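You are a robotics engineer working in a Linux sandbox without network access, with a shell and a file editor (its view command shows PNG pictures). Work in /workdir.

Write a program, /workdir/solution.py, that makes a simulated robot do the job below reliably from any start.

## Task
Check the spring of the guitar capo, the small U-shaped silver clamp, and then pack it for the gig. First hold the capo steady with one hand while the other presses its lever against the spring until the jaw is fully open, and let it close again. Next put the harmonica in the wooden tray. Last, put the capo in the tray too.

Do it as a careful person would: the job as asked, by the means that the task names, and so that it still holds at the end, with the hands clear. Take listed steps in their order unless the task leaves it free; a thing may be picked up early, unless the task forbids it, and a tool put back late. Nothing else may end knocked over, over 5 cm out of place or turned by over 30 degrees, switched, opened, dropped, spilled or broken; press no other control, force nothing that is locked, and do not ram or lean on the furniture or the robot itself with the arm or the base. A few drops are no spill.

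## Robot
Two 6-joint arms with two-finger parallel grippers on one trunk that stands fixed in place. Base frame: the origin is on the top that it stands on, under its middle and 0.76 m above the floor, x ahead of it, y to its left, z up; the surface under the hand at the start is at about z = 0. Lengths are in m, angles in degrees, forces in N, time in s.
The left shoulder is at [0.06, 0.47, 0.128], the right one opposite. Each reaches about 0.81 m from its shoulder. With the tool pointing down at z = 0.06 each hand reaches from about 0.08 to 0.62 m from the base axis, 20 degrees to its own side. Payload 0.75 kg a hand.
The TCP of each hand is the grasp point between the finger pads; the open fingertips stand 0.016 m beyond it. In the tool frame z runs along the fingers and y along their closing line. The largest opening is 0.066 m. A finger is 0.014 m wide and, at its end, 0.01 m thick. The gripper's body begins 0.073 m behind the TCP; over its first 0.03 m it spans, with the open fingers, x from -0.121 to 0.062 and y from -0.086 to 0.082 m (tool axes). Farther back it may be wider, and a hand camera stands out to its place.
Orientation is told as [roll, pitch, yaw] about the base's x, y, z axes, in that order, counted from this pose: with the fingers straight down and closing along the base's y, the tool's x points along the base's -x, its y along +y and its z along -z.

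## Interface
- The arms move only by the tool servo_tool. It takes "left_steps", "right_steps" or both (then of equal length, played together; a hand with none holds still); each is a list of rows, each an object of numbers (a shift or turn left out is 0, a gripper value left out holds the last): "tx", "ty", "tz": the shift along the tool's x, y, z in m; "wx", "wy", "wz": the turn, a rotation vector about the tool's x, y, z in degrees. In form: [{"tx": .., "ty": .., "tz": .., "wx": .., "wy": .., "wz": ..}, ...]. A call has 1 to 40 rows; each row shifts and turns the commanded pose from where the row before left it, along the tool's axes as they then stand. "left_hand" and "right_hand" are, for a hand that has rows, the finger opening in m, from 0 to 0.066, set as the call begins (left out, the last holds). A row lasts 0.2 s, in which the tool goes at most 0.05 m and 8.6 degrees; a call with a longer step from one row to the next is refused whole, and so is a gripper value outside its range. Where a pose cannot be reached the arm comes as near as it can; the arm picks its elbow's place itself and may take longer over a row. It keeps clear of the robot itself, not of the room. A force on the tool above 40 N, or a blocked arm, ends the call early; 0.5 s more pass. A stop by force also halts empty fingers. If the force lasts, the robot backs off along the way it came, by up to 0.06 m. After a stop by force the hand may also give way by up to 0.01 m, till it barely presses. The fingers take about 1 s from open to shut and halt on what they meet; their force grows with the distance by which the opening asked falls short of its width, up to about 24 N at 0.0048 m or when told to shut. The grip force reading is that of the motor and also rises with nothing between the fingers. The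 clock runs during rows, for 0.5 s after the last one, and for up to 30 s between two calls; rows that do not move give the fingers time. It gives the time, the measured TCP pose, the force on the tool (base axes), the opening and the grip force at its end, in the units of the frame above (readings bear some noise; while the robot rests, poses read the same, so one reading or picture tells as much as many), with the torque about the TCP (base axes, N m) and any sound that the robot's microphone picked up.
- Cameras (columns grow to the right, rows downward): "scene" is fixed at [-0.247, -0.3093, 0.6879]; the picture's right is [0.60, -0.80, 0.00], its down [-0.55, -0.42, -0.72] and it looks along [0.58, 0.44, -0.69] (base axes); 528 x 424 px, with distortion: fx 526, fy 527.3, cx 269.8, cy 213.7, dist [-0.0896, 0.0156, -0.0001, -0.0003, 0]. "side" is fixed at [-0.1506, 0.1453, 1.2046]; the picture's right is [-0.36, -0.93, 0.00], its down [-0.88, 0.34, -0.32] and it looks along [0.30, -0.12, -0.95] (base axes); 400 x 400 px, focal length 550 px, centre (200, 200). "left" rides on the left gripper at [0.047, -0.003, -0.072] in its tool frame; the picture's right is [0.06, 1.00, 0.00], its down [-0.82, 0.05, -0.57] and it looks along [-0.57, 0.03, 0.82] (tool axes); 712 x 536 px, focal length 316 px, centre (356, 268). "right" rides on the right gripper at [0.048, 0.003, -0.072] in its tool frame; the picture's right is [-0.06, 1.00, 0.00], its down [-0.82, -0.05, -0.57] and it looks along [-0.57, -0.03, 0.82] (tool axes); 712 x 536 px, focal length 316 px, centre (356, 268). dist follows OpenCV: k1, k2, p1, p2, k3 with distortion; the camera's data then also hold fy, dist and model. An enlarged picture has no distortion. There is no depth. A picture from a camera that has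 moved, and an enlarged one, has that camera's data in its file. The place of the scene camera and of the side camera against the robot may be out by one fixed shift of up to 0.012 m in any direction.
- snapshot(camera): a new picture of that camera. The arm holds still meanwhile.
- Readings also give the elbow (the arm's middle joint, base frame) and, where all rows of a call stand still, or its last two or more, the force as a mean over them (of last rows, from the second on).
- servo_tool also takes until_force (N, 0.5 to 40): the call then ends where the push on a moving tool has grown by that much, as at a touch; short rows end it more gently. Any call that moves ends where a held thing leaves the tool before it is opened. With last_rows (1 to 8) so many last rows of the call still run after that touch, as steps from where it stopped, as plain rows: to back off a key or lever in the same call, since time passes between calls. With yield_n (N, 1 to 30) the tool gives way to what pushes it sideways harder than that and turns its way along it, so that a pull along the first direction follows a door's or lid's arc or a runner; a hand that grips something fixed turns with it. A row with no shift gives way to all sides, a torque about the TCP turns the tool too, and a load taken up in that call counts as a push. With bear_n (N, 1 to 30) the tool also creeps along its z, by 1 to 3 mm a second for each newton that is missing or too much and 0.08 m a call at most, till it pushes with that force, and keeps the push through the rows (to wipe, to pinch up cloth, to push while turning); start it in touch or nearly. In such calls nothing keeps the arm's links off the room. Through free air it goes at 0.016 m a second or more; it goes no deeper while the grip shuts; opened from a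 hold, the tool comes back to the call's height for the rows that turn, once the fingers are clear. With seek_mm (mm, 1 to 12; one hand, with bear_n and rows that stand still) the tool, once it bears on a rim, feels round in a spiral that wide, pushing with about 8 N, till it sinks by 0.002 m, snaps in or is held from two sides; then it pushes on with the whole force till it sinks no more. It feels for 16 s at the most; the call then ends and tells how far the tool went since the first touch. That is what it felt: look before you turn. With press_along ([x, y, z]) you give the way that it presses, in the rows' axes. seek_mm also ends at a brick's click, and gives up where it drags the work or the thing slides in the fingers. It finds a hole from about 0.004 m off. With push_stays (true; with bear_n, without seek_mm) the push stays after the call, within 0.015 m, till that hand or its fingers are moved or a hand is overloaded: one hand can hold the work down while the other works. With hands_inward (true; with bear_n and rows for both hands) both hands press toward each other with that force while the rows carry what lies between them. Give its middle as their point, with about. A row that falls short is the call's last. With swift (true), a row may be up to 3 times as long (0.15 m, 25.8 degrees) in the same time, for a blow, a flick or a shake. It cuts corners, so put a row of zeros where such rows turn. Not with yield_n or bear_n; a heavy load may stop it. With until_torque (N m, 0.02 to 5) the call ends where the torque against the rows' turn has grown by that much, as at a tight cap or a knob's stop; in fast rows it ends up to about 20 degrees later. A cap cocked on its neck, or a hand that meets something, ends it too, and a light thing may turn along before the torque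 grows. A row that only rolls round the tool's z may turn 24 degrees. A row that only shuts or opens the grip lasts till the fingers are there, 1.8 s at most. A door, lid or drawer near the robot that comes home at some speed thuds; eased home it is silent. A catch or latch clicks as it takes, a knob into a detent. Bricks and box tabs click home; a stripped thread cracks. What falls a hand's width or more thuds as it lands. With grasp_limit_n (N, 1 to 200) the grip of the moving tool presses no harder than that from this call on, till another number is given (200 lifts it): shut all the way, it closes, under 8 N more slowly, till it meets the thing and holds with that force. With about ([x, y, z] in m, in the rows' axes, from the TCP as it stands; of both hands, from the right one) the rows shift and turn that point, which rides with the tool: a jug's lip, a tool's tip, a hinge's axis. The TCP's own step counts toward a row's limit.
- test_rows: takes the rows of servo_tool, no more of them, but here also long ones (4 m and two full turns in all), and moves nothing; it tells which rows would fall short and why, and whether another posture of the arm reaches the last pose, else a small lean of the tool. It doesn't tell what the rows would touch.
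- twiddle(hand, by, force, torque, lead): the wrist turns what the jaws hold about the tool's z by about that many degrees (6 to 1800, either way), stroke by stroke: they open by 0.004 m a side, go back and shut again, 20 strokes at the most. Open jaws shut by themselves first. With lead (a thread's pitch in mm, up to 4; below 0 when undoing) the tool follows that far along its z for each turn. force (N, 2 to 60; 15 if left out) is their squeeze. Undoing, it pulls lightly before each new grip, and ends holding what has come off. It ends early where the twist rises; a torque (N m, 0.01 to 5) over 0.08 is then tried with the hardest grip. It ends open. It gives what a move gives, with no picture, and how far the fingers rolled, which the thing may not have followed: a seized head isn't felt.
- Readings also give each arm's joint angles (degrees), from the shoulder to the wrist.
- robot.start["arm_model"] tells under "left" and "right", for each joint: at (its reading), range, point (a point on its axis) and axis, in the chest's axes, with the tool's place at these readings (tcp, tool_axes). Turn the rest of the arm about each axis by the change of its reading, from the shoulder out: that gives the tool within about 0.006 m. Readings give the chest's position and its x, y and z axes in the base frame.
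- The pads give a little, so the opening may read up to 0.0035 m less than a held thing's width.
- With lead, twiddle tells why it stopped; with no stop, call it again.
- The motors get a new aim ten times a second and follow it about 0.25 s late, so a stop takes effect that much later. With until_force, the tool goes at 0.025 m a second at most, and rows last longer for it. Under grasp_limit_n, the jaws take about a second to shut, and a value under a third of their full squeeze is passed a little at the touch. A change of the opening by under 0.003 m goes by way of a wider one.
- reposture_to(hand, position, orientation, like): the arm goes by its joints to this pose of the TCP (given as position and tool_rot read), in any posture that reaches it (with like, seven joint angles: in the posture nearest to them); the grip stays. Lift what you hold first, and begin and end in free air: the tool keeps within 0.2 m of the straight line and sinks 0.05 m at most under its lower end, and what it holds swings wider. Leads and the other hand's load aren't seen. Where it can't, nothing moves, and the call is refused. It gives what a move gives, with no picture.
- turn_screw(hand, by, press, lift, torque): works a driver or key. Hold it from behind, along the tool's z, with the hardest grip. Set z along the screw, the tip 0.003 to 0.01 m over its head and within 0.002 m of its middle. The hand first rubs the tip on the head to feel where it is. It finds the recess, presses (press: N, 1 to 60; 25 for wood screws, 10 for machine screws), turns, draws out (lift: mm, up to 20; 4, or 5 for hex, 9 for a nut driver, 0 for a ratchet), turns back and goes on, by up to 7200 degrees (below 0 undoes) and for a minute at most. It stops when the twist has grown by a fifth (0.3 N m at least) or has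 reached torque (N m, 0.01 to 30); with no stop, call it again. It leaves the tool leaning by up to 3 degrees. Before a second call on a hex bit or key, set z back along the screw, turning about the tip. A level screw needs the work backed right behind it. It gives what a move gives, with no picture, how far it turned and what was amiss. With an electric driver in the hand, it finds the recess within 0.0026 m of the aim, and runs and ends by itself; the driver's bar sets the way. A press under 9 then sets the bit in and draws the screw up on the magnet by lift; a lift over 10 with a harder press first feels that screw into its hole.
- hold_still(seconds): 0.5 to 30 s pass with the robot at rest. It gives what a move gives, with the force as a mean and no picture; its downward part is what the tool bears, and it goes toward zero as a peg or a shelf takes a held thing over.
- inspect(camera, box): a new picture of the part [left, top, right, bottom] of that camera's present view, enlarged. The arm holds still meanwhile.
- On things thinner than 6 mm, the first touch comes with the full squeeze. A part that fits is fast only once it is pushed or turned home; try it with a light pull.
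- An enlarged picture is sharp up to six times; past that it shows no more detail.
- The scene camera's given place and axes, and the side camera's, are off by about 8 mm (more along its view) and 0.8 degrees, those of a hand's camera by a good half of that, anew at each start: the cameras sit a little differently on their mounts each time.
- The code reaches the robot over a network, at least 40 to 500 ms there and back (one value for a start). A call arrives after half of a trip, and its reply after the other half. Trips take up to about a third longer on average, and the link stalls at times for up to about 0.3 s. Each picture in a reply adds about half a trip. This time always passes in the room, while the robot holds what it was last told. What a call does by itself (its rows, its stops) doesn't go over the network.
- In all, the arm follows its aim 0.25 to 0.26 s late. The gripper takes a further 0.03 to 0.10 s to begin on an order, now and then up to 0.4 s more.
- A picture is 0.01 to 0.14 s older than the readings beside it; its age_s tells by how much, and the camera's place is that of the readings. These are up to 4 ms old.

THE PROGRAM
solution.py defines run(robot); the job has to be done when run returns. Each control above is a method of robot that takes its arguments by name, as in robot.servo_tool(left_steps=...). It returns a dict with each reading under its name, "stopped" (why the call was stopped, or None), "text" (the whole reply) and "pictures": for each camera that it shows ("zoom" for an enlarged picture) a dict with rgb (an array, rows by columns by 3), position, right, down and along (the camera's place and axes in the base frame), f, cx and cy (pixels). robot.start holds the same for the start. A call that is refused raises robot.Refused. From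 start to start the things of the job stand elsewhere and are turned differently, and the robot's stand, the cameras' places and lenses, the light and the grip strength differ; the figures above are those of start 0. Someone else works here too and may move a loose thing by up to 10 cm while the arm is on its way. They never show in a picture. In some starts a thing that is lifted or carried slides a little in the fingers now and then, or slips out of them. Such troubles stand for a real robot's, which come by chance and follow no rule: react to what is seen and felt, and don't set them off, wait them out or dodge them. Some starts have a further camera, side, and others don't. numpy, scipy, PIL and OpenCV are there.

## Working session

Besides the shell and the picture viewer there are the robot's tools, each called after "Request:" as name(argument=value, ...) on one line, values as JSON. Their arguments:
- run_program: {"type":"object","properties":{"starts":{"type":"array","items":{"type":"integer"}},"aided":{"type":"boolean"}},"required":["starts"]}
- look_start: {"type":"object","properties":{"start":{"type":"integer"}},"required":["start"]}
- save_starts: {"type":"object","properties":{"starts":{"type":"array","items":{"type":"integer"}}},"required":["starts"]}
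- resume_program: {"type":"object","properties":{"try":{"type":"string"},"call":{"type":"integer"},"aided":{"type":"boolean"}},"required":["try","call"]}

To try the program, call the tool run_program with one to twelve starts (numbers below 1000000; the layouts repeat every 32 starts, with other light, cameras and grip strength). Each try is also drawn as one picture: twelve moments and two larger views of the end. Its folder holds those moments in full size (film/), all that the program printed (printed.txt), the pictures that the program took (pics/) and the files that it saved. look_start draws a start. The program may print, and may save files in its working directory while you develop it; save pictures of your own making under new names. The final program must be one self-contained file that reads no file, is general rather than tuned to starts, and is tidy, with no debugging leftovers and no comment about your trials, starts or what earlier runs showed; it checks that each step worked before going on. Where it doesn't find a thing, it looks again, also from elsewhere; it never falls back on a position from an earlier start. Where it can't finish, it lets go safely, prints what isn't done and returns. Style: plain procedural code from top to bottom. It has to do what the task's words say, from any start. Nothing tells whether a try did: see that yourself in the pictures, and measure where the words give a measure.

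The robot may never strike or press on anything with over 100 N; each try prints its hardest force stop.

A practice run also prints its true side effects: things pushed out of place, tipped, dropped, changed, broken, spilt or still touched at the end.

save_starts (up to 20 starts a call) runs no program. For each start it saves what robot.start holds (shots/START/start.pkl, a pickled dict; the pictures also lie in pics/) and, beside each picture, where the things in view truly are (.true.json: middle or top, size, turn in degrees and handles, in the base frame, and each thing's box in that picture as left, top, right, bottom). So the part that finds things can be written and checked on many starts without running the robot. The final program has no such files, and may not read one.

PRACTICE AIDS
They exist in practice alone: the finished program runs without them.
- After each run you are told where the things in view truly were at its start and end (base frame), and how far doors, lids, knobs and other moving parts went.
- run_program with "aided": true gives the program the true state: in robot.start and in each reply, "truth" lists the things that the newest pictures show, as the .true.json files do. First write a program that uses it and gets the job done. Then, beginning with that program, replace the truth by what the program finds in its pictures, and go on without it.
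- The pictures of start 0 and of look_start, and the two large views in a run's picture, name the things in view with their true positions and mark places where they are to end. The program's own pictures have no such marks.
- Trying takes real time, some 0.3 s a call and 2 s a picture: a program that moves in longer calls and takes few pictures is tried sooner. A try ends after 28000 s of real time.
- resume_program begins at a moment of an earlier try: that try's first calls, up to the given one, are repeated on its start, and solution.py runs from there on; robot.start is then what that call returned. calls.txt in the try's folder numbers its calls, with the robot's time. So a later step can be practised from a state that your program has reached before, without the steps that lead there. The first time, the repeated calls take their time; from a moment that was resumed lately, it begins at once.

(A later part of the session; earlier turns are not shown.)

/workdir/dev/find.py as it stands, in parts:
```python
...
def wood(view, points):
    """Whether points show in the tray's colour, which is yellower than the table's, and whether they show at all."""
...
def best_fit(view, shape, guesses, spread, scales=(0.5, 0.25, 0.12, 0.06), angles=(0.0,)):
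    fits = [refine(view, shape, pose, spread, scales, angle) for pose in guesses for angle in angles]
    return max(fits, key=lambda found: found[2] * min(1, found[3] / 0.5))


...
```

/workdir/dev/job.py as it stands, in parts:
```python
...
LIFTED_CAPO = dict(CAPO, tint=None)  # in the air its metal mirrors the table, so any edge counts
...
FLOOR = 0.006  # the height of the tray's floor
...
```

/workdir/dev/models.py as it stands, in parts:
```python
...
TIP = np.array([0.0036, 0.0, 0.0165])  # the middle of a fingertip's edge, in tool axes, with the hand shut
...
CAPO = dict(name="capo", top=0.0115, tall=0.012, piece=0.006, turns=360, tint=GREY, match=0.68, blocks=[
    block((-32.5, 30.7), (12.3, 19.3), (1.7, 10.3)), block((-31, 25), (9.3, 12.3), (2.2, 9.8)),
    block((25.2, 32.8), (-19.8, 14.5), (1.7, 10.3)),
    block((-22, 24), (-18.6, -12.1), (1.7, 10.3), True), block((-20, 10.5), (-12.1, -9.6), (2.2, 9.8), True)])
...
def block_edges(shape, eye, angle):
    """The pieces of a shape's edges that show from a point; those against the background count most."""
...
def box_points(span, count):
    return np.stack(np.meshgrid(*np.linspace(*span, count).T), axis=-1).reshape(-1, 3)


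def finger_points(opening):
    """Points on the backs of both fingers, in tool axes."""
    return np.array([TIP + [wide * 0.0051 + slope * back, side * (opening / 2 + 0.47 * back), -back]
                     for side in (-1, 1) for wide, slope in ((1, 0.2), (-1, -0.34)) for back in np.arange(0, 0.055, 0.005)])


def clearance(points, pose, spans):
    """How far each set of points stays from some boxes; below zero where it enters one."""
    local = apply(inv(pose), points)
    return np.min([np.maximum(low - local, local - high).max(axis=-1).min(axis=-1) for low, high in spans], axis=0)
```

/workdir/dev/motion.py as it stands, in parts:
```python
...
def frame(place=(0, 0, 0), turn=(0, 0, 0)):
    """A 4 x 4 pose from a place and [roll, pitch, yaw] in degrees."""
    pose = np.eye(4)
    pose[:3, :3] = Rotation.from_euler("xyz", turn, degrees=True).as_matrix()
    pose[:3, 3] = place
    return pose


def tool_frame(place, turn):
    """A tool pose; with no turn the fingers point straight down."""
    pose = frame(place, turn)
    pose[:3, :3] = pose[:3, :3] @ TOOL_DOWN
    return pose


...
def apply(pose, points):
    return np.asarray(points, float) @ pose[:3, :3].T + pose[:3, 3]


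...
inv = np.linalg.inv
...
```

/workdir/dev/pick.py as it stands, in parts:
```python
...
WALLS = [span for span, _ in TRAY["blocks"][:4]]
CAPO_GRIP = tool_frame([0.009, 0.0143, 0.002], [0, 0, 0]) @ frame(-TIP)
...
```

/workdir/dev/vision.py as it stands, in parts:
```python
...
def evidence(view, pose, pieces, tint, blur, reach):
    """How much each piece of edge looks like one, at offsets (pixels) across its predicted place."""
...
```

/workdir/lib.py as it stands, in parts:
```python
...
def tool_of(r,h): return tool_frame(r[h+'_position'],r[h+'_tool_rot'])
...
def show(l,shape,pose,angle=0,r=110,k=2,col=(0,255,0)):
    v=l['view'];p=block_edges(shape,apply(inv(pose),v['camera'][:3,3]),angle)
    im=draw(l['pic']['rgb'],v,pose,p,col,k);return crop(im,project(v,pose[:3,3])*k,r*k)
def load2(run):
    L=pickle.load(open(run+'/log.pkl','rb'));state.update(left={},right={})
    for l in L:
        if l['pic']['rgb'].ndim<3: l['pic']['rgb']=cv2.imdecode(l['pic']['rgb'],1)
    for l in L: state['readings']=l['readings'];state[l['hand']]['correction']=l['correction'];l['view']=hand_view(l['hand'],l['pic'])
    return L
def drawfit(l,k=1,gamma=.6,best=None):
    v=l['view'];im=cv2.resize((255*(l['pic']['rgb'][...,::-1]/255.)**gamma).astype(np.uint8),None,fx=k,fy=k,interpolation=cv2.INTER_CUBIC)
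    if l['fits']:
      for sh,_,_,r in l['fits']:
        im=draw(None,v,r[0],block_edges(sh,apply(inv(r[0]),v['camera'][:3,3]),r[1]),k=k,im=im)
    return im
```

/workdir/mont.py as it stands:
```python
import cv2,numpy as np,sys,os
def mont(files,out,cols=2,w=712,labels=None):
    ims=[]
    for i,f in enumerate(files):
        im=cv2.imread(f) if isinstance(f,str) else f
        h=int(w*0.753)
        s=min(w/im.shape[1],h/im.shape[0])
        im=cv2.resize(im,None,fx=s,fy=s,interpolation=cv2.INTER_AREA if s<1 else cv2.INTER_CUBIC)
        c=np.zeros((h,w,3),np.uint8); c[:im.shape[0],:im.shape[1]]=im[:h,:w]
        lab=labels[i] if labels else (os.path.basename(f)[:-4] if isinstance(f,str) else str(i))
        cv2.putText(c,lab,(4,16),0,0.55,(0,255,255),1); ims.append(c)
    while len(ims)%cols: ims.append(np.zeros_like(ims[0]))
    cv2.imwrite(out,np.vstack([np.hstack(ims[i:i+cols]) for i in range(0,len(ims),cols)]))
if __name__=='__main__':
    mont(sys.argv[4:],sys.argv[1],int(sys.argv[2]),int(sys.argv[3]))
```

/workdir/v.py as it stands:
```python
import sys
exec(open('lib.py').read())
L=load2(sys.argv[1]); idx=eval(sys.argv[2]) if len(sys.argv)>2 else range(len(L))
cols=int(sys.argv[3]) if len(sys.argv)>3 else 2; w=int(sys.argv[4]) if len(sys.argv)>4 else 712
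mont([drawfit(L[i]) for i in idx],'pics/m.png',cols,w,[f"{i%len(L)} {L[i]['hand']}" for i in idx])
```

```bash
cd /workdir; cut -c1-190 runs/016_start2/log.txt | sed -n '/< check_spring/,$p' | grep -v '> ' | head -70
```

```text
 121.6  < check_spring True
 124.7   fingers left 0.0660 0.0206 0.0
 124.7   SOUND heard: thud
 124.7   move left [200  50 250] err [-0.7 -2.  -2. ] 0.9 F [-2  8 -3] open 0.0206
 124.7   FIT 12 tray (241.7 102.2 -4.5 | 0.1 0.6 179.7) jaw -0.0 m 0.71 s 0.53 TRUE [0.22, 0.08, 0.023] 0.0 25.0
 124.7  < search (241.4 102.2 -2.3 | 0.0 0.0 179.7)
 131.2     move left [180 250 230] err [0.5 2.2 3.3] 1.4 F [  6 -10   4] open 0.0206
 131.2     FIT 13 harmonica (179.2 366.0 -2.7 | -1.2 -1.3 110.1) jaw -0.0 m 0.93 s 1.00 TRUE [0.159, 0.352, 0.011] -70.0 25.0
 131.2    < search (179.0 365.5 -1.4 | 0.0 0.0 110.1)
 131.2    < harmonica_grip (-3.6 0.0 23.5 | 180.0 0.0 -0.0)
 139.2     fingers left 0.0500 0.0206 0.0
 139.2     move left [180 362 116] err [-0.4 -0.5  0.8] 0.2 F [ 6 -9  4] open 0.0206
 139.2     FIT 14 harmonica (170.1 359.6 -0.5 | 0.0 -0.6 109.2) jaw -0.0 m 0.75 s 0.86 TRUE [0.159, 0.352, 0.011] -70.0 25.0
 141.6     STOPPED stopped in row 5 (left hand): the force on the tool passed its limit at 40 N (the readings are from after the stop); the commanded pose is now the measured one
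 141.6     move left [171 356  67] err [ 4.6 -3.  13.9] 1.4 F [-3  0 -3] open 0.0154
 141.6     FIT 15 harmonica (168.8 357.7 -2.8 | 0.3 -0.5 108.7) jaw 0.0 m 0.72 s 0.71 TRUE [0.159, 0.353, 0.011] -70.0 19.8
 143.8     STOPPED stopped in row 4 (left hand): the force on the tool passed its limit at 40 N (the readings are from after the stop); the commanded pose is now the measured one
 143.8     fingers left 0.0440 0.0147 0.1
 143.8     move left [170 355  41] err [ 8.9 -8.  27.6] 3.1 F [  1  -2 -12] open 0.0147
 143.8     FIT 16 harmonica (200.5 353.3 10.9 | 0.2 1.0 117.9) jaw 0.0 m 0.70 s 0.51 TRUE [0.159, 0.356, 0.011] -70.0 18.5
 143.8    < come_down False
 153.3     move left [180 346 120] err [ 0.5 -0.9  5.9] 1.8 F [  3   0 -10] open 0.0214
 158.5     fingers left 0.0660 0.0214 0.0
 158.5     move left [139 358 230] err [0.9 0.7 0.4] 0.5 F [-1 -3 -8] open 0.0214
 158.5     FIT 17 harmonica (178.2 370.6 -2.4 | -2.1 -0.1 110.3) jaw -0.0 m 0.85 s 1.00 TRUE [0.159, 0.356, 0.011] -70.0 25.0
 158.5    < search (177.9 370.5 -1.2 | 0.0 0.0 110.3)
 158.5    < harmonica_grip (-3.6 0.0 23.5 | 180.0 0.0 -0.0)
 166.9     fingers left 0.0500 0.0218 0.0
 166.9     move left [179 367 116] err [-1.1 -1.5  0.7] 1.4 F [-5 -3 14] open 0.0218
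 166.9     FIT 18 harmonica (169.7 364.0 -3.2 | 0.2 -0.3 108.8) jaw -0.0 m 0.75 s 0.86 TRUE [0.159, 0.356, 0.011] -70.0 25.0
 169.6     move left [171 361  66] err [ 3.3  1.7 -1.5] 1.3 F [1 1 6] open 0.0495
 171.1     move left [171 361  66] err [-1.3 -0.5  1.2] 0.4 F [  4   0 -11] open 0.0495
 171.1     FIT 19 harmonica (167.5 359.9 0.2 | 0.1 -2.4 108.4) jaw 0.0 m 0.91 s 1.00 TRUE [0.159, 0.356, 0.011] -70.0 -0.0
 173.7     fingers left 0.0440 0.0435 0.1
 173.7     move left [169 356  43] err [-0.1  1.1 -0.8] 0.7 F [1 1 9] open 0.0435
 173.7     FIT 20 harmonica (166.5 357.7 0.4 | -0.1 -2.1 108.0) jaw -0.0 m 0.94 s 1.00 TRUE [0.159, 0.356, 0.011] -70.0 -0.0
 176.5     move left [168 354  24] err [-0.5 -0.8 -0.4] 0.3 F [1 0 8] open 0.0435
 176.5    < come_down True
 178.7    fingers left 0.0000 0.0272 26.9
 180.8    move left [167 354  53] err [3.1 0.8 0.8] 1.5 F [  8  -1 -16] open 0.0271
 180.8     FIT 21 harmonica (172.5 352.8 29.6 | -0.9 17.5 105.3) jaw -0.0 m 1.00 s 0.79 TRUE [0.164, 0.355, 0.039] -72.0 -0.0
 180.8    < measure_held True held (-5.0 1.6 23.6 | 179.6 -16.9 1.1)
 180.8   < pick_up True
 184.2    move left [170 355  90] err [ 2.1  1.5 -0.2] 1.1 F [ 10  -1 -14] open 0.0282
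 190.4    move left [219 108  92] err [ 4.6  1.5 -6.1] 2.6 F [-7 13 -3] open 0.0277
 191.8    move left [219 108  92] err [ 0.3 -1.5  1.2] 0.7 F [ 10 -14  -2] open 0.0277
 191.8     FIT 22 harmonica (216.3 107.0 65.7 | 0.0 15.8 -150.6) jaw -0.0 m 1.00 s 0.86 TRUE [0.211, 0.102, 0.081] 32.0 -0.0
 191.8    < measure_held True held (-9.6 1.5 25.5 | 179.3 -33.2 2.0)
 191.8     FIT 23 tray (223.4 84.5 -4.9 | 1.5 -1.8 -2.0) jaw -0.0 m 0.82 s 0.32 TRUE [0.22, 0.08, 0.023] 0.0 -0.0
 191.8    < tray_is_there True
 198.7    move left [204  94  91] err [ 0.7  0.8 -1.1] 0.7 F [-2  2  2] open 0.0273
 200.9     move left [204  94  41] err [ 0.2 -0.3  0.6] 0.2 F [1 0 4] open 0.0273
 202.8     move left [204  94  29] err [-0.2 -0.5  1.5] 0.3 F [ 2 -3  5] open 0.0273
 205.0     fingers left 0.0363 0.0361 0.0
 207.3     move left [204  93 120] err [-1.3  1.1 -1.6] 0.5 F [-1  0 -9] open 0.0363
 207.3    < set_down None
 207.3   < put_in_tray None
 214.1    fingers left 0.0660 0.0658 0.0
 214.1    move left [223 115 210] err [-0.6  0.1  2.7] 0.5 F [ 2 -4 -3] open 0.0658
 214.1    FIT 24 tray (234.4 89.3 -1.0 | 1.1 -2.4 0.1) jaw 0.0 m 0.76 s 0.81 TRUE [0.218, 0.085, 0.023] 0.0 -0.0
 214.1    FIT 24 harmonica (211.1 92.3 -2.3 | -0.4 0.9 30.8) jaw -0.0 m 0.86 s 1.00 TRUE [0.197, 0.088, 0.017] 33.0 -0.0
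 214.1   < seen_in_tray (-23.3 3.2 6.0 | 0.0 0.0 30.7)
 214.1  < pack (-23.3 3.2 6.0 | 0.0 0.0 30.7)
 221.6  move left [300 320 220] err [ 0.  -0.9  1.4] 0.6 F [ 9 -7  4] open 0.0658
 227.6     fingers right 0.0660 0.0657 0.0
 227.6     move right [363 -35 230] err [ 0.5 -0.1  3.8] 0.6 F [ -9 -13  -7] open 0.0657
 227.6     FIT 25 capo (349.7 61.0 -14.0 | 1.5 1.1 -177.7) jaw -0.0 m 0.62 s 1.00 TRUE [0.381, 0.437, 0.006] -10.0 -0.0
 234.2     move right [ 330 -120  230] err [ 0.4 -0.5  0.9] 0.2 F [12 17  7] open 0.0657
 234.2     FIT 26 capo (346.7 22.2 11.1 | 0.0 4.3 179.6) jaw 0.0 m 0.52 s 1.00 TRUE [0.381, 0.437, 0.006] -10.0 -0.0
 241.5     move right [ 449 -121  230] err [ 0.2  0.2 -1.6] 0.5 F [-22 -18 -13] open 0.0657
```

View /workdir/runs/016_start2/film.png

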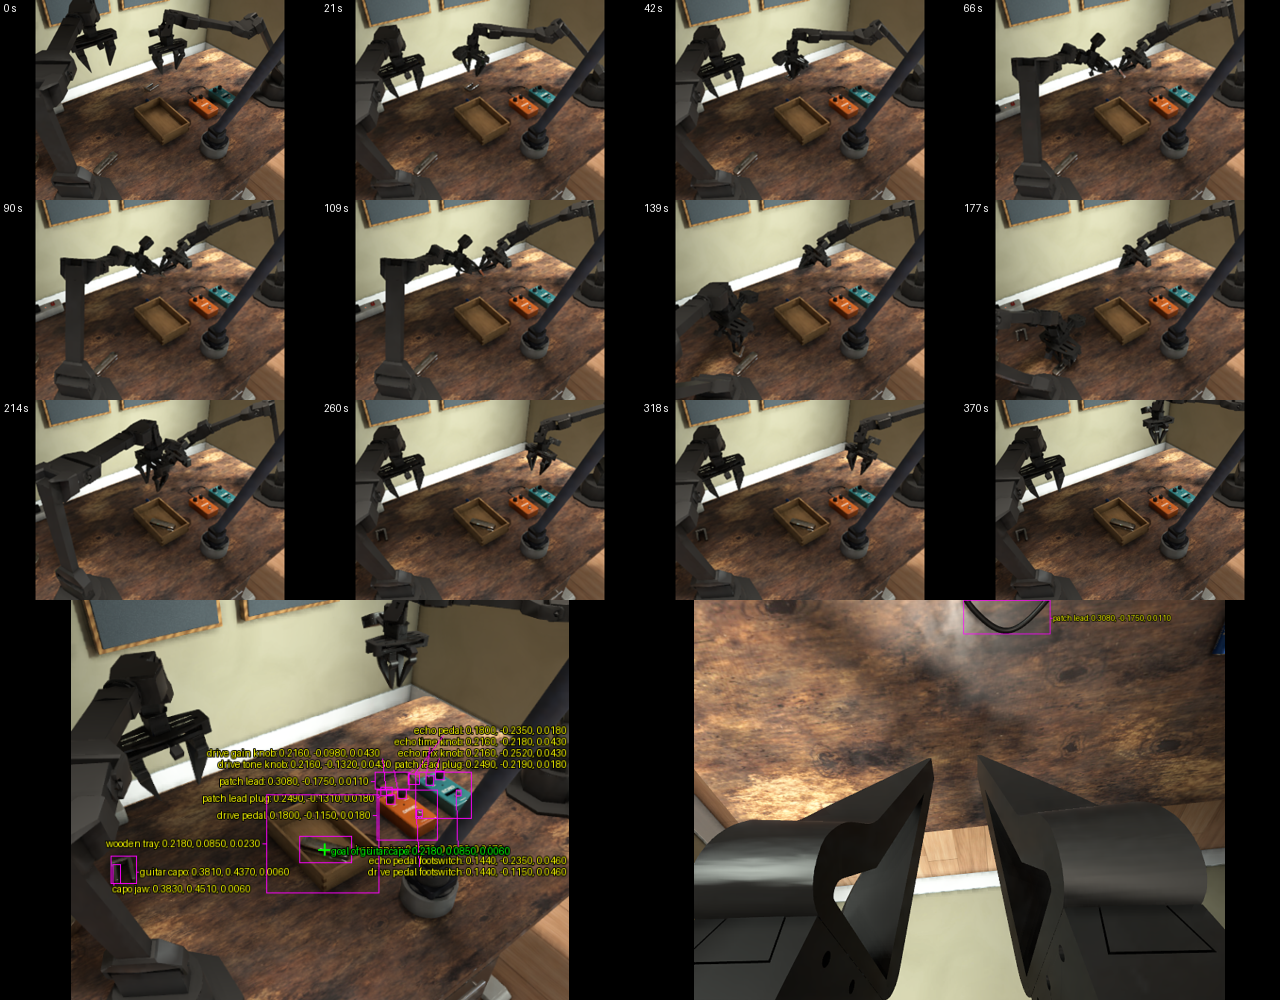

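```bash
cd /workdir; cut -c1-190 runs/016_start2/log.txt | sed -n '1,/< check_spring/p' | grep -v '> ' | tail -62;  python v.py runs/016_start2 "[6,9,10,11,12,13]" 3 520
```

```text
  11.8     < search (448.8 -29.3 -7.8 | 0.0 0.0 105.2)
  20.6      fingers right 0.0500 0.0503 0.0
  20.6      move right [431 -22 101] err [-0.4  0.6 -0.3] 0.3 F [-12 -15  -2] open 0.0503
  20.6      FIT 2 capo (449.7 -27.8 -3.2 | -1.6 1.1 105.4) jaw -0.0 m 0.96 s 1.00 TRUE [0.446, -0.025, 0.006] 103.0 -0.0
  23.9      move right [432 -21  57] err [1.5 1.  0.7] 0.6 F [-21 -23  -3] open 0.0503
  23.9      FIT 3 capo (448.6 -27.0 -2.9 | -0.9 1.1 105.4) jaw -0.0 m 0.93 s 1.00 TRUE [0.446, -0.025, 0.006] 103.0 -0.0
  26.9      fingers right 0.0200 0.02 0.0
  26.9      move right [431 -20  32] err [-2.4 -0.5 -0.5] 0.6 F [ -8 -12   1] open 0.02
  28.3      move right [431 -20  32] err [0.1 1.2 2. ] 0.1 F [-18 -21  -1] open 0.02
  29.8      move right [431 -20  32] err [-0.  -1.4 -5.2] 0.3 F [19 24  2] open 0.02
  31.2      move right [431 -20  32] err [ 0.2 -0.1  0.2] 0.3 F [-2 -3 -6] open 0.02
  31.2      FIT 4 capo (447.7 -26.3 -3.2 | -0.6 1.0 105.6) jaw -0.0 m 0.93 s 0.75 TRUE [0.446, -0.025, 0.006] 103.0 -0.0
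  33.9      move right [430 -19  17] err [0.2 0.7 2. ] 0.4 F [-13 -15   2] open 0.02
  33.9     < come_down True
  36.1     fingers right 0.0000 0.009 26.7
  38.1     move right [430 -18  49] err [-1.8 -0.7 -5.3] 0.6 F [18 24 -2] open 0.009
  38.1      FIT 5 capo (446.0 -26.9 21.7 | -0.5 1.6 105.1) jaw -0.0 m 0.96 s 0.53 TRUE [0.444, -0.026, 0.031] 103.0 -0.0
  38.1     < measure_held True held (11.8 14.5 22.1 | -178.2 3.4 -179.4)
  38.1    < pick_up True
  42.1    move right [428 -19  80] err [ 0.8  0.2 -0.9] 0.3 F [ 1  2 -8] open 0.009
  50.6    move right [410 -60  95] err [0.  0.7 5.8] 0.7 F [16  9 -5] open 0.009
  50.6     FIT 6 capo (396.4 -33.0 99.3 | -0.1 67.5 -91.2) jaw -0.0 m 0.97 s 0.51 TRUE [0.401, -0.041, 0.109] -97.0 -0.0
  50.6    < measure_held True held (8.6 14.1 24.6 | -178.9 12.0 -178.9)
  50.6   < present_capo True
  57.1    fingers left 0.0000 0.0001 21.2
  57.1    move left [380 150 200] err [ 0.4 -0.2 -5.2] 0.9 F [-14  14  -8] open 0.0001
  61.0    move left [396  23 162] err [ 0.   0.8 -0.3] 0.5 F [ 4 -2  6] open 0.0001
  61.0    FIT 7 capo (392.0 -39.8 97.7 | -4.1 64.4 -97.8) jaw -0.0 m 0.95 s 1.00 TRUE [0.399, -0.041, 0.111] -97.0 -0.0
  66.1    move left [395  -3 142] err [-0.5 -0.3 -1. ] 0.3 F [-12  11   0] open 0.0001
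  66.1    FIT 8 capo (391.1 -42.1 99.3 | -4.5 64.3 -99.2) jaw 0.0 m 0.95 s 0.83 TRUE [0.399, -0.041, 0.112] -97.0 -0.0
  69.3    move left [394 -16 136] err [-0.5  0.2  0.3] 0.3 F [-13  13  -1] open 0.0001
  69.3    FIT 9 capo (391.3 -41.7 100.7 | -4.1 64.7 -98.9) jaw -0.0 m 0.97 s 0.78 TRUE [0.399, -0.041, 0.112] -97.0 -0.0
  69.3     FIT 10 capo (394.7 -34.7 100.9 | 0.8 56.0 -90.5) jaw -0.0 m 0.95 s 0.52 TRUE [0.399, -0.041, 0.112] -97.0 -0.0
  69.3    < measure_held True held (11.9 14.4 21.8 | -179.0 0.3 -179.1)
  72.7    move left [392 -32 126] err [ 0.9 -0.7  0.3] 0.3 F [-13  14   1] open 0.0001
  72.7   < enter_capo (391.3 -41.7 100.7 | -4.1 64.7 -98.9)
  74.3    fingers left 0.0080 0.0031 0.0
  75.9    fingers left 0.0112 0.0055 0.0
  77.5    fingers left 0.0144 0.0091 0.0
  79.1    fingers left 0.0176 0.0119 0.0
  80.7    fingers left 0.0208 0.0143 0.1
  82.3    fingers left 0.0240 0.0172 0.1
  82.3    SOUND heard: thud
  83.9    fingers left 0.0272 0.0181 0.0
  90.2    fingers left 0.0304 0.0191 0.0
  96.7    fingers left 0.0336 0.0191 0.1
  96.7     FIT 11 capo (395.3 -37.2 99.6 | -1.8 56.4 -94.3) jaw 25.0 m 0.94 s 0.51 TRUE [0.4, -0.043, 0.111] -100.0 25.0
  96.7    < jaw_angle 24.9957
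  99.2    fingers left 0.0231 0.0161 0.1
 100.8    fingers left 0.0199 0.0139 0.1
 102.4    fingers left 0.0167 0.0113 0.1
 104.0    fingers left 0.0135 0.0086 0.1
 105.6    fingers left 0.0103 0.0053 0.1
 107.2    fingers left 0.0071 0.0022 0.1
 108.7    fingers left 0.0039 0.0006 0.1
 115.1    fingers left 0.0000 0.0005 0.0
 115.1   < press_lever 24.9957
 117.5   STOPPED stopped in row 9 (right hand): the held thing left the tool; the commanded pose is now the measured one
 117.5   move left [398  23 167] err [ 0.2 -6.4 -4.8] 0.5 F [-4  4  3] open 0.0008
 117.5   < jaw_angle None
 121.6   move left [360 200 200] err [ 0.3 -2.2 -2.4] 0.2 F [ 14 -12   4] open 0.0008
 121.6  < check_spring True
```

View /workdir/pics/m.png

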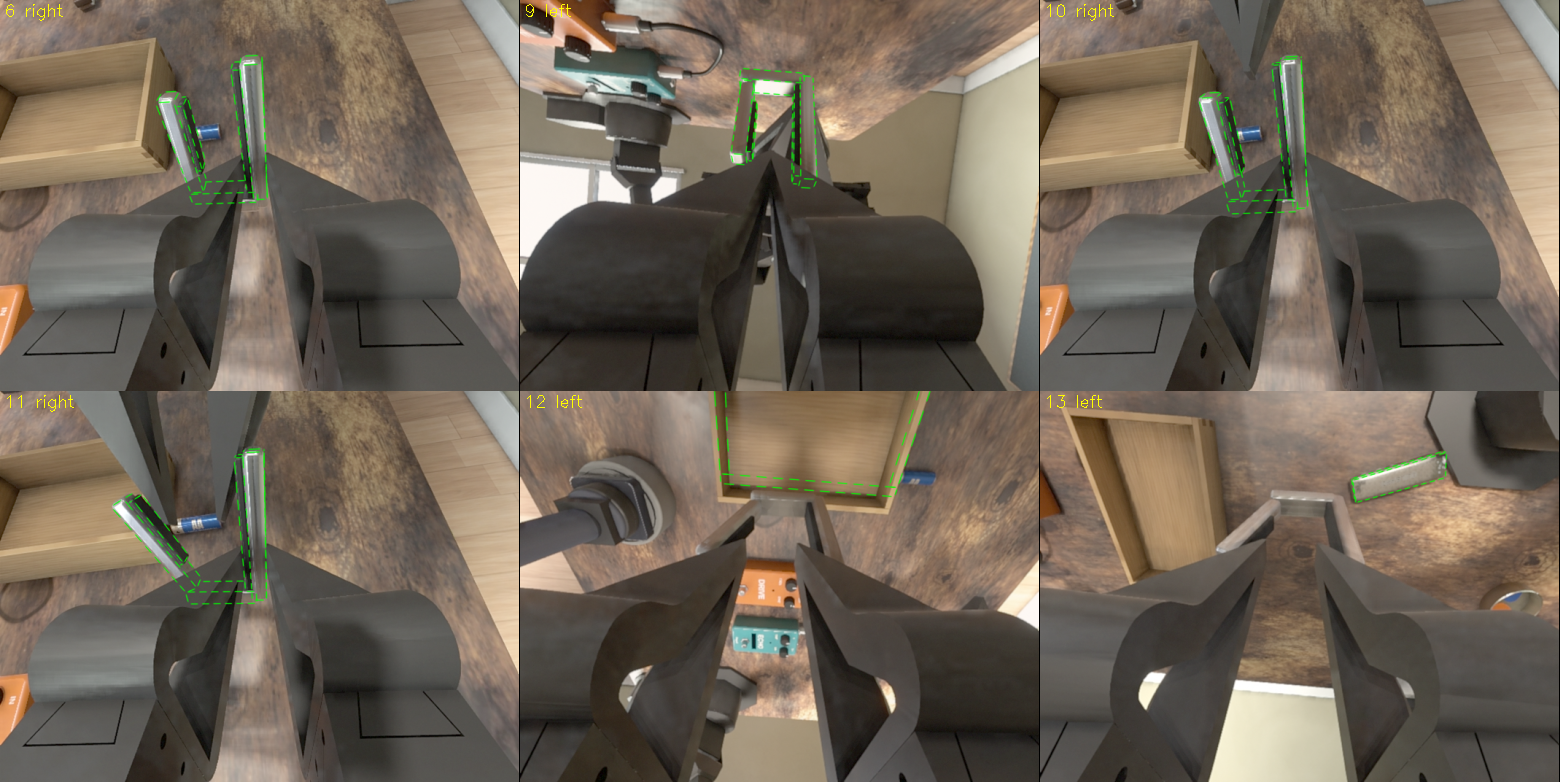

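```bash
cd /workdir
cat > t15.py <<'E'
exec(open('lib.py').read())
def score(view,shape,pose,angle=0,blur=0.06):
    eye=apply(inv(pose),view['camera'][:3,3]);p=block_edges(shape,eye,angle)
    b=max(.6,blur*shape['piece']*view['f']/np.linalg.norm(eye));reach=int(6*b+4)
    s,c,_,_=evidence(view,pose,p,None,b,reach);w=p[:,9:11].sum(1);c=c[:,2*reach]
    return (s[:,2*reach]@c)/(w@c)
for run,idx in (('runs/016_start2',(5,6,10)),('runs/016_start0',(4,5,9,23))):
  L=load2(run)
  for i in idx:
    l=L[i];T=tool_of(l['readings'],'right');out=[]
    for tilt in range(-12,19,3):
        g=T@frame(TIP)@frame(turn=[0,tilt,0])@frame(-TIP)@inv(CAPO_GRIP)
        r=best_fit(l['view'],LIFTED_CAPO,[g@frame([0,0,z]) for z in (0,-.003)],[.004,.001,.003,.03,.002,.02,1e-6],(.25,.12,.06))
        out.append('%d:%.2f/%.2f'%(tilt,r[2],score(l['view'],LIFTED_CAPO,r[0])))
    print(i,l['hand'],*out)
L=load2('runs/016_start2')
mont([drawfit(L[i]) for i in (20,21,22)]+[show(L[6],CAPO,L[6]['fits'][0][3][0],r=130,k=3)[:600],show(L[10],CAPO,L[10]['fits'][0][3][0],r=130,k=3)[:600]],'pics/m.png',3,560)
E
python t15.py
```

```text
5 right -12:0.89/1.44 -9:0.91/1.50 -6:0.96/1.61 -3:0.94/1.64 0:0.95/1.71 3:0.96/1.71 6:0.90/1.63 9:0.93/1.71 12:0.90/1.58 15:0.92/1.57 18:0.89/1.54
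6 right -12:0.90/1.58 -9:0.92/1.68 -6:0.95/1.73 -3:0.92/1.71 0:0.95/1.76 3:0.96/1.79 6:0.99/1.79 9:0.98/1.82 12:0.97/1.83 15:0.97/1.78 18:0.93/1.69
10 right -12:0.92/1.65 -9:0.93/1.72 -6:0.92/1.70 -3:0.91/1.72 0:0.95/1.77 3:0.96/1.78 6:0.91/1.70 9:0.95/1.80 12:0.97/1.85 15:0.94/1.77 18:0.94/1.74
4 right -12:0.91/1.44 -9:0.93/1.43 -6:0.97/1.62 -3:0.94/1.62 0:0.96/1.67 3:0.93/1.64 6:0.92/1.60 9:0.91/1.54 12:0.89/1.51 15:0.88/1.43 18:0.85/1.38
5 right -12:0.95/1.62 -9:0.97/1.77 -6:0.99/1.80 -3:0.99/1.83 0:0.97/1.79 3:0.96/1.69 6:0.95/1.77 9:0.94/1.75 12:0.93/1.63 15:0.88/1.56 18:0.87/1.52
9 right -12:0.97/1.60 -9:0.98/1.77 -6:0.99/1.80 -3:0.99/1.83 0:0.97/1.81 3:0.95/1.70 6:0.95/1.72 9:0.95/1.74 12:0.92/1.64 15:0.89/1.56 18:0.87/1.53
23 right -12:0.93/1.67 -9:0.96/1.66 -6:0.98/1.86 -3:0.98/1.81 0:0.98/1.82 3:0.96/1.80 6:0.95/1.76 9:0.93/1.71 12:0.94/1.68 15:0.91/1.67 18:0.89/1.57
```

View /workdir/pics/m.png

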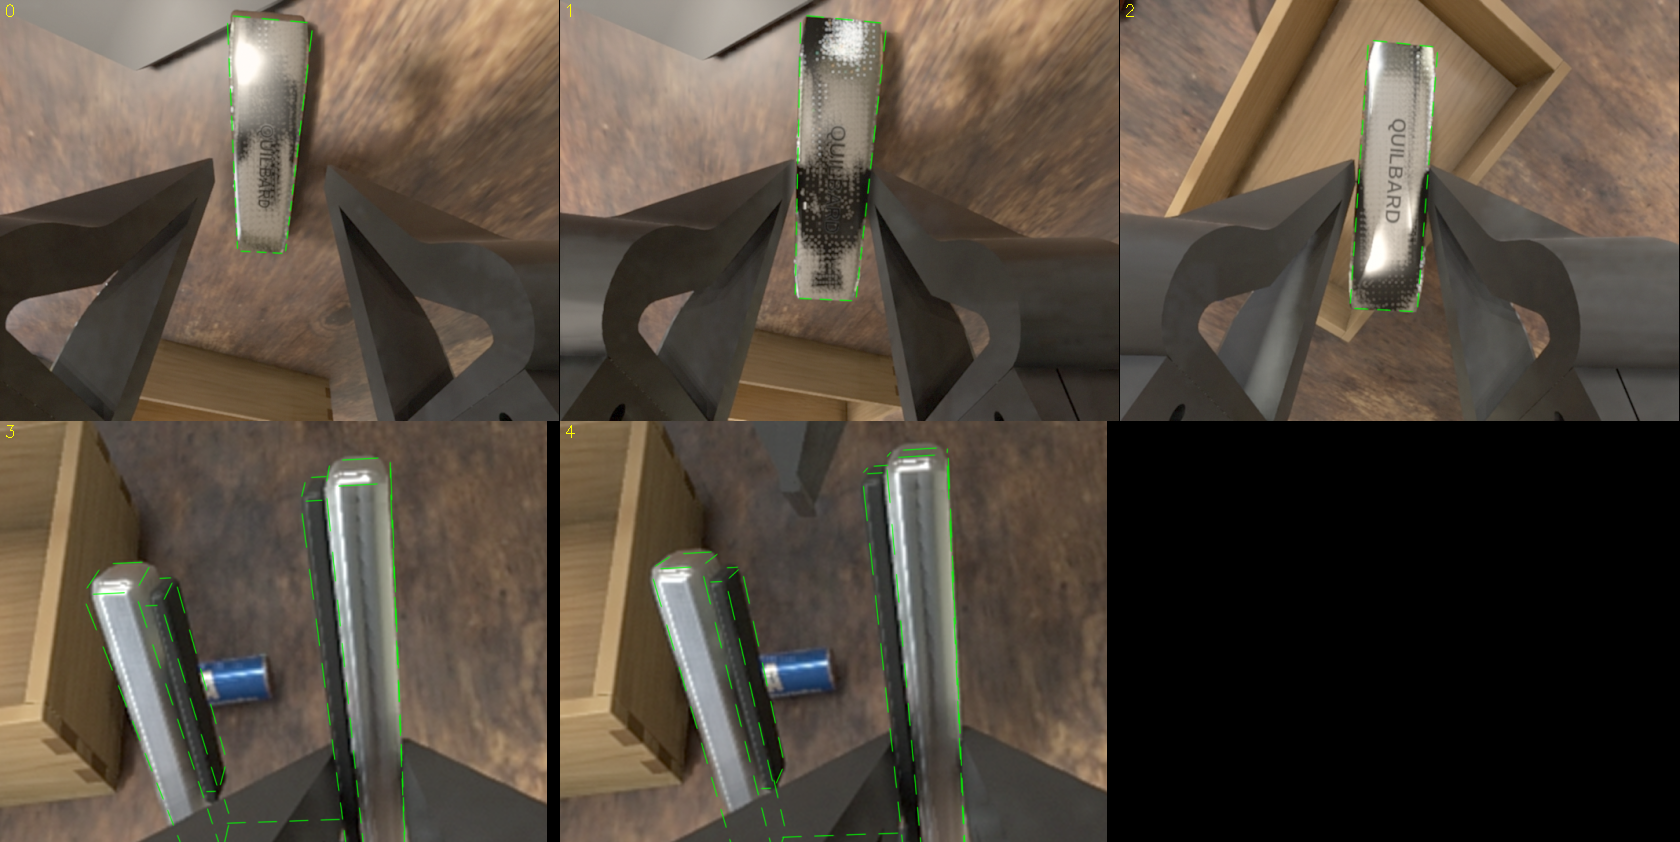

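```bash
cd /workdir; cat > t16.py <<'E'
exec(open('lib.py').read())
points = np.vstack([apply(CAPO_GRIP, finger_points(0.018))] + [box_points(span, 4) for span, _ in CAPO["blocks"]])
shifts = np.mgrid[-0.07:0.071:0.002, -0.04:0.041:0.002, FLOOR:1].reshape(3, -1).T
for H in ((-28,5,30),(-28,8,25),(-28,10,20),(-28,0,35)):
    P=frame([H[0]/1e3,H[1]/1e3,FLOOR],[0,0,H[2]]);out=[]
    hp=np.vstack([apply(tool_frame([0,0,.007],[0,0,0])@frame(-TIP),finger_points(0.036)),box_points(np.array([[-0.051,-0.014,0],[0.051,0.014,0.021]]),2)])
    for yaw in range(-120,181,20):
        placed = apply(frame(turn=[0, 0, yaw]), points) + shifts[:, None]
        room = np.minimum(clearance(placed, np.eye(4), WALLS), clearance(placed, P, [np.array([[-0.051, -0.014, -0.01], [0.051, 0.014, 0.021]])]))
        out.append('%d:%.0f(%d,%d)'%(yaw,room.max()*1e3,*(shifts[room.argmax()][:2]*1e3)))
    print(H,'%.0f'%(1e3*clearance(apply(P,hp),np.eye(4),WALLS)),*out)
E
python t16.py
```

```text
(-28, 5, 30) 9 -120:8(41,-2) -100:6(37,-13) -80:6(37,-12) -60:5(34,-8) -40:3(37,3) -20:5(41,-20) 0:12(44,-22) 20:8(44,-20) 40:8(44,-18) 60:7(48,-12) 80:8(55,2) 100:8(57,-10) 120:7(53,-10) 140:7(51,-8) 160:7(55,-5) 180:4(51,-8)
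(-28, 8, 25) 8 -120:7(44,5) -100:6(39,-13) -80:6(37,-12) -60:5(34,-8) -40:3(39,2) -20:5(44,-20) 0:12(44,-22) 20:8(44,-10) 40:7(41,-20) 60:8(48,-12) 80:7(55,2) 100:8(60,-10) 120:6(55,-10) 140:8(51,-10) 160:6(53,-8) 180:3(53,-8)
(-28, 10, 20) 7 -120:7(44,3) -100:6(41,-2) -80:5(35,-13) -60:5(34,-8) -40:3(39,2) -20:4(46,-20) 0:11(44,-22) 20:8(44,-10) 40:6(44,-20) 60:7(48,-13) 80:7(57,0) 100:8(57,-12) 120:5(55,-12) 140:7(53,-12) 160:5(57,-3) 180:3(49,-12)
(-28, 0, 35) 12 -120:8(41,5) -100:7(39,0) -80:6(37,-12) -60:6(34,-10) -40:4(37,0) -20:5(44,-20) 0:11(46,-22) 20:8(44,-20) 40:7(44,-18) 60:8(48,-12) 80:9(55,0) 100:8(57,-10) 120:7(53,-10) 140:8(51,-10) 160:7(55,-5) 180:4(53,-8)
```

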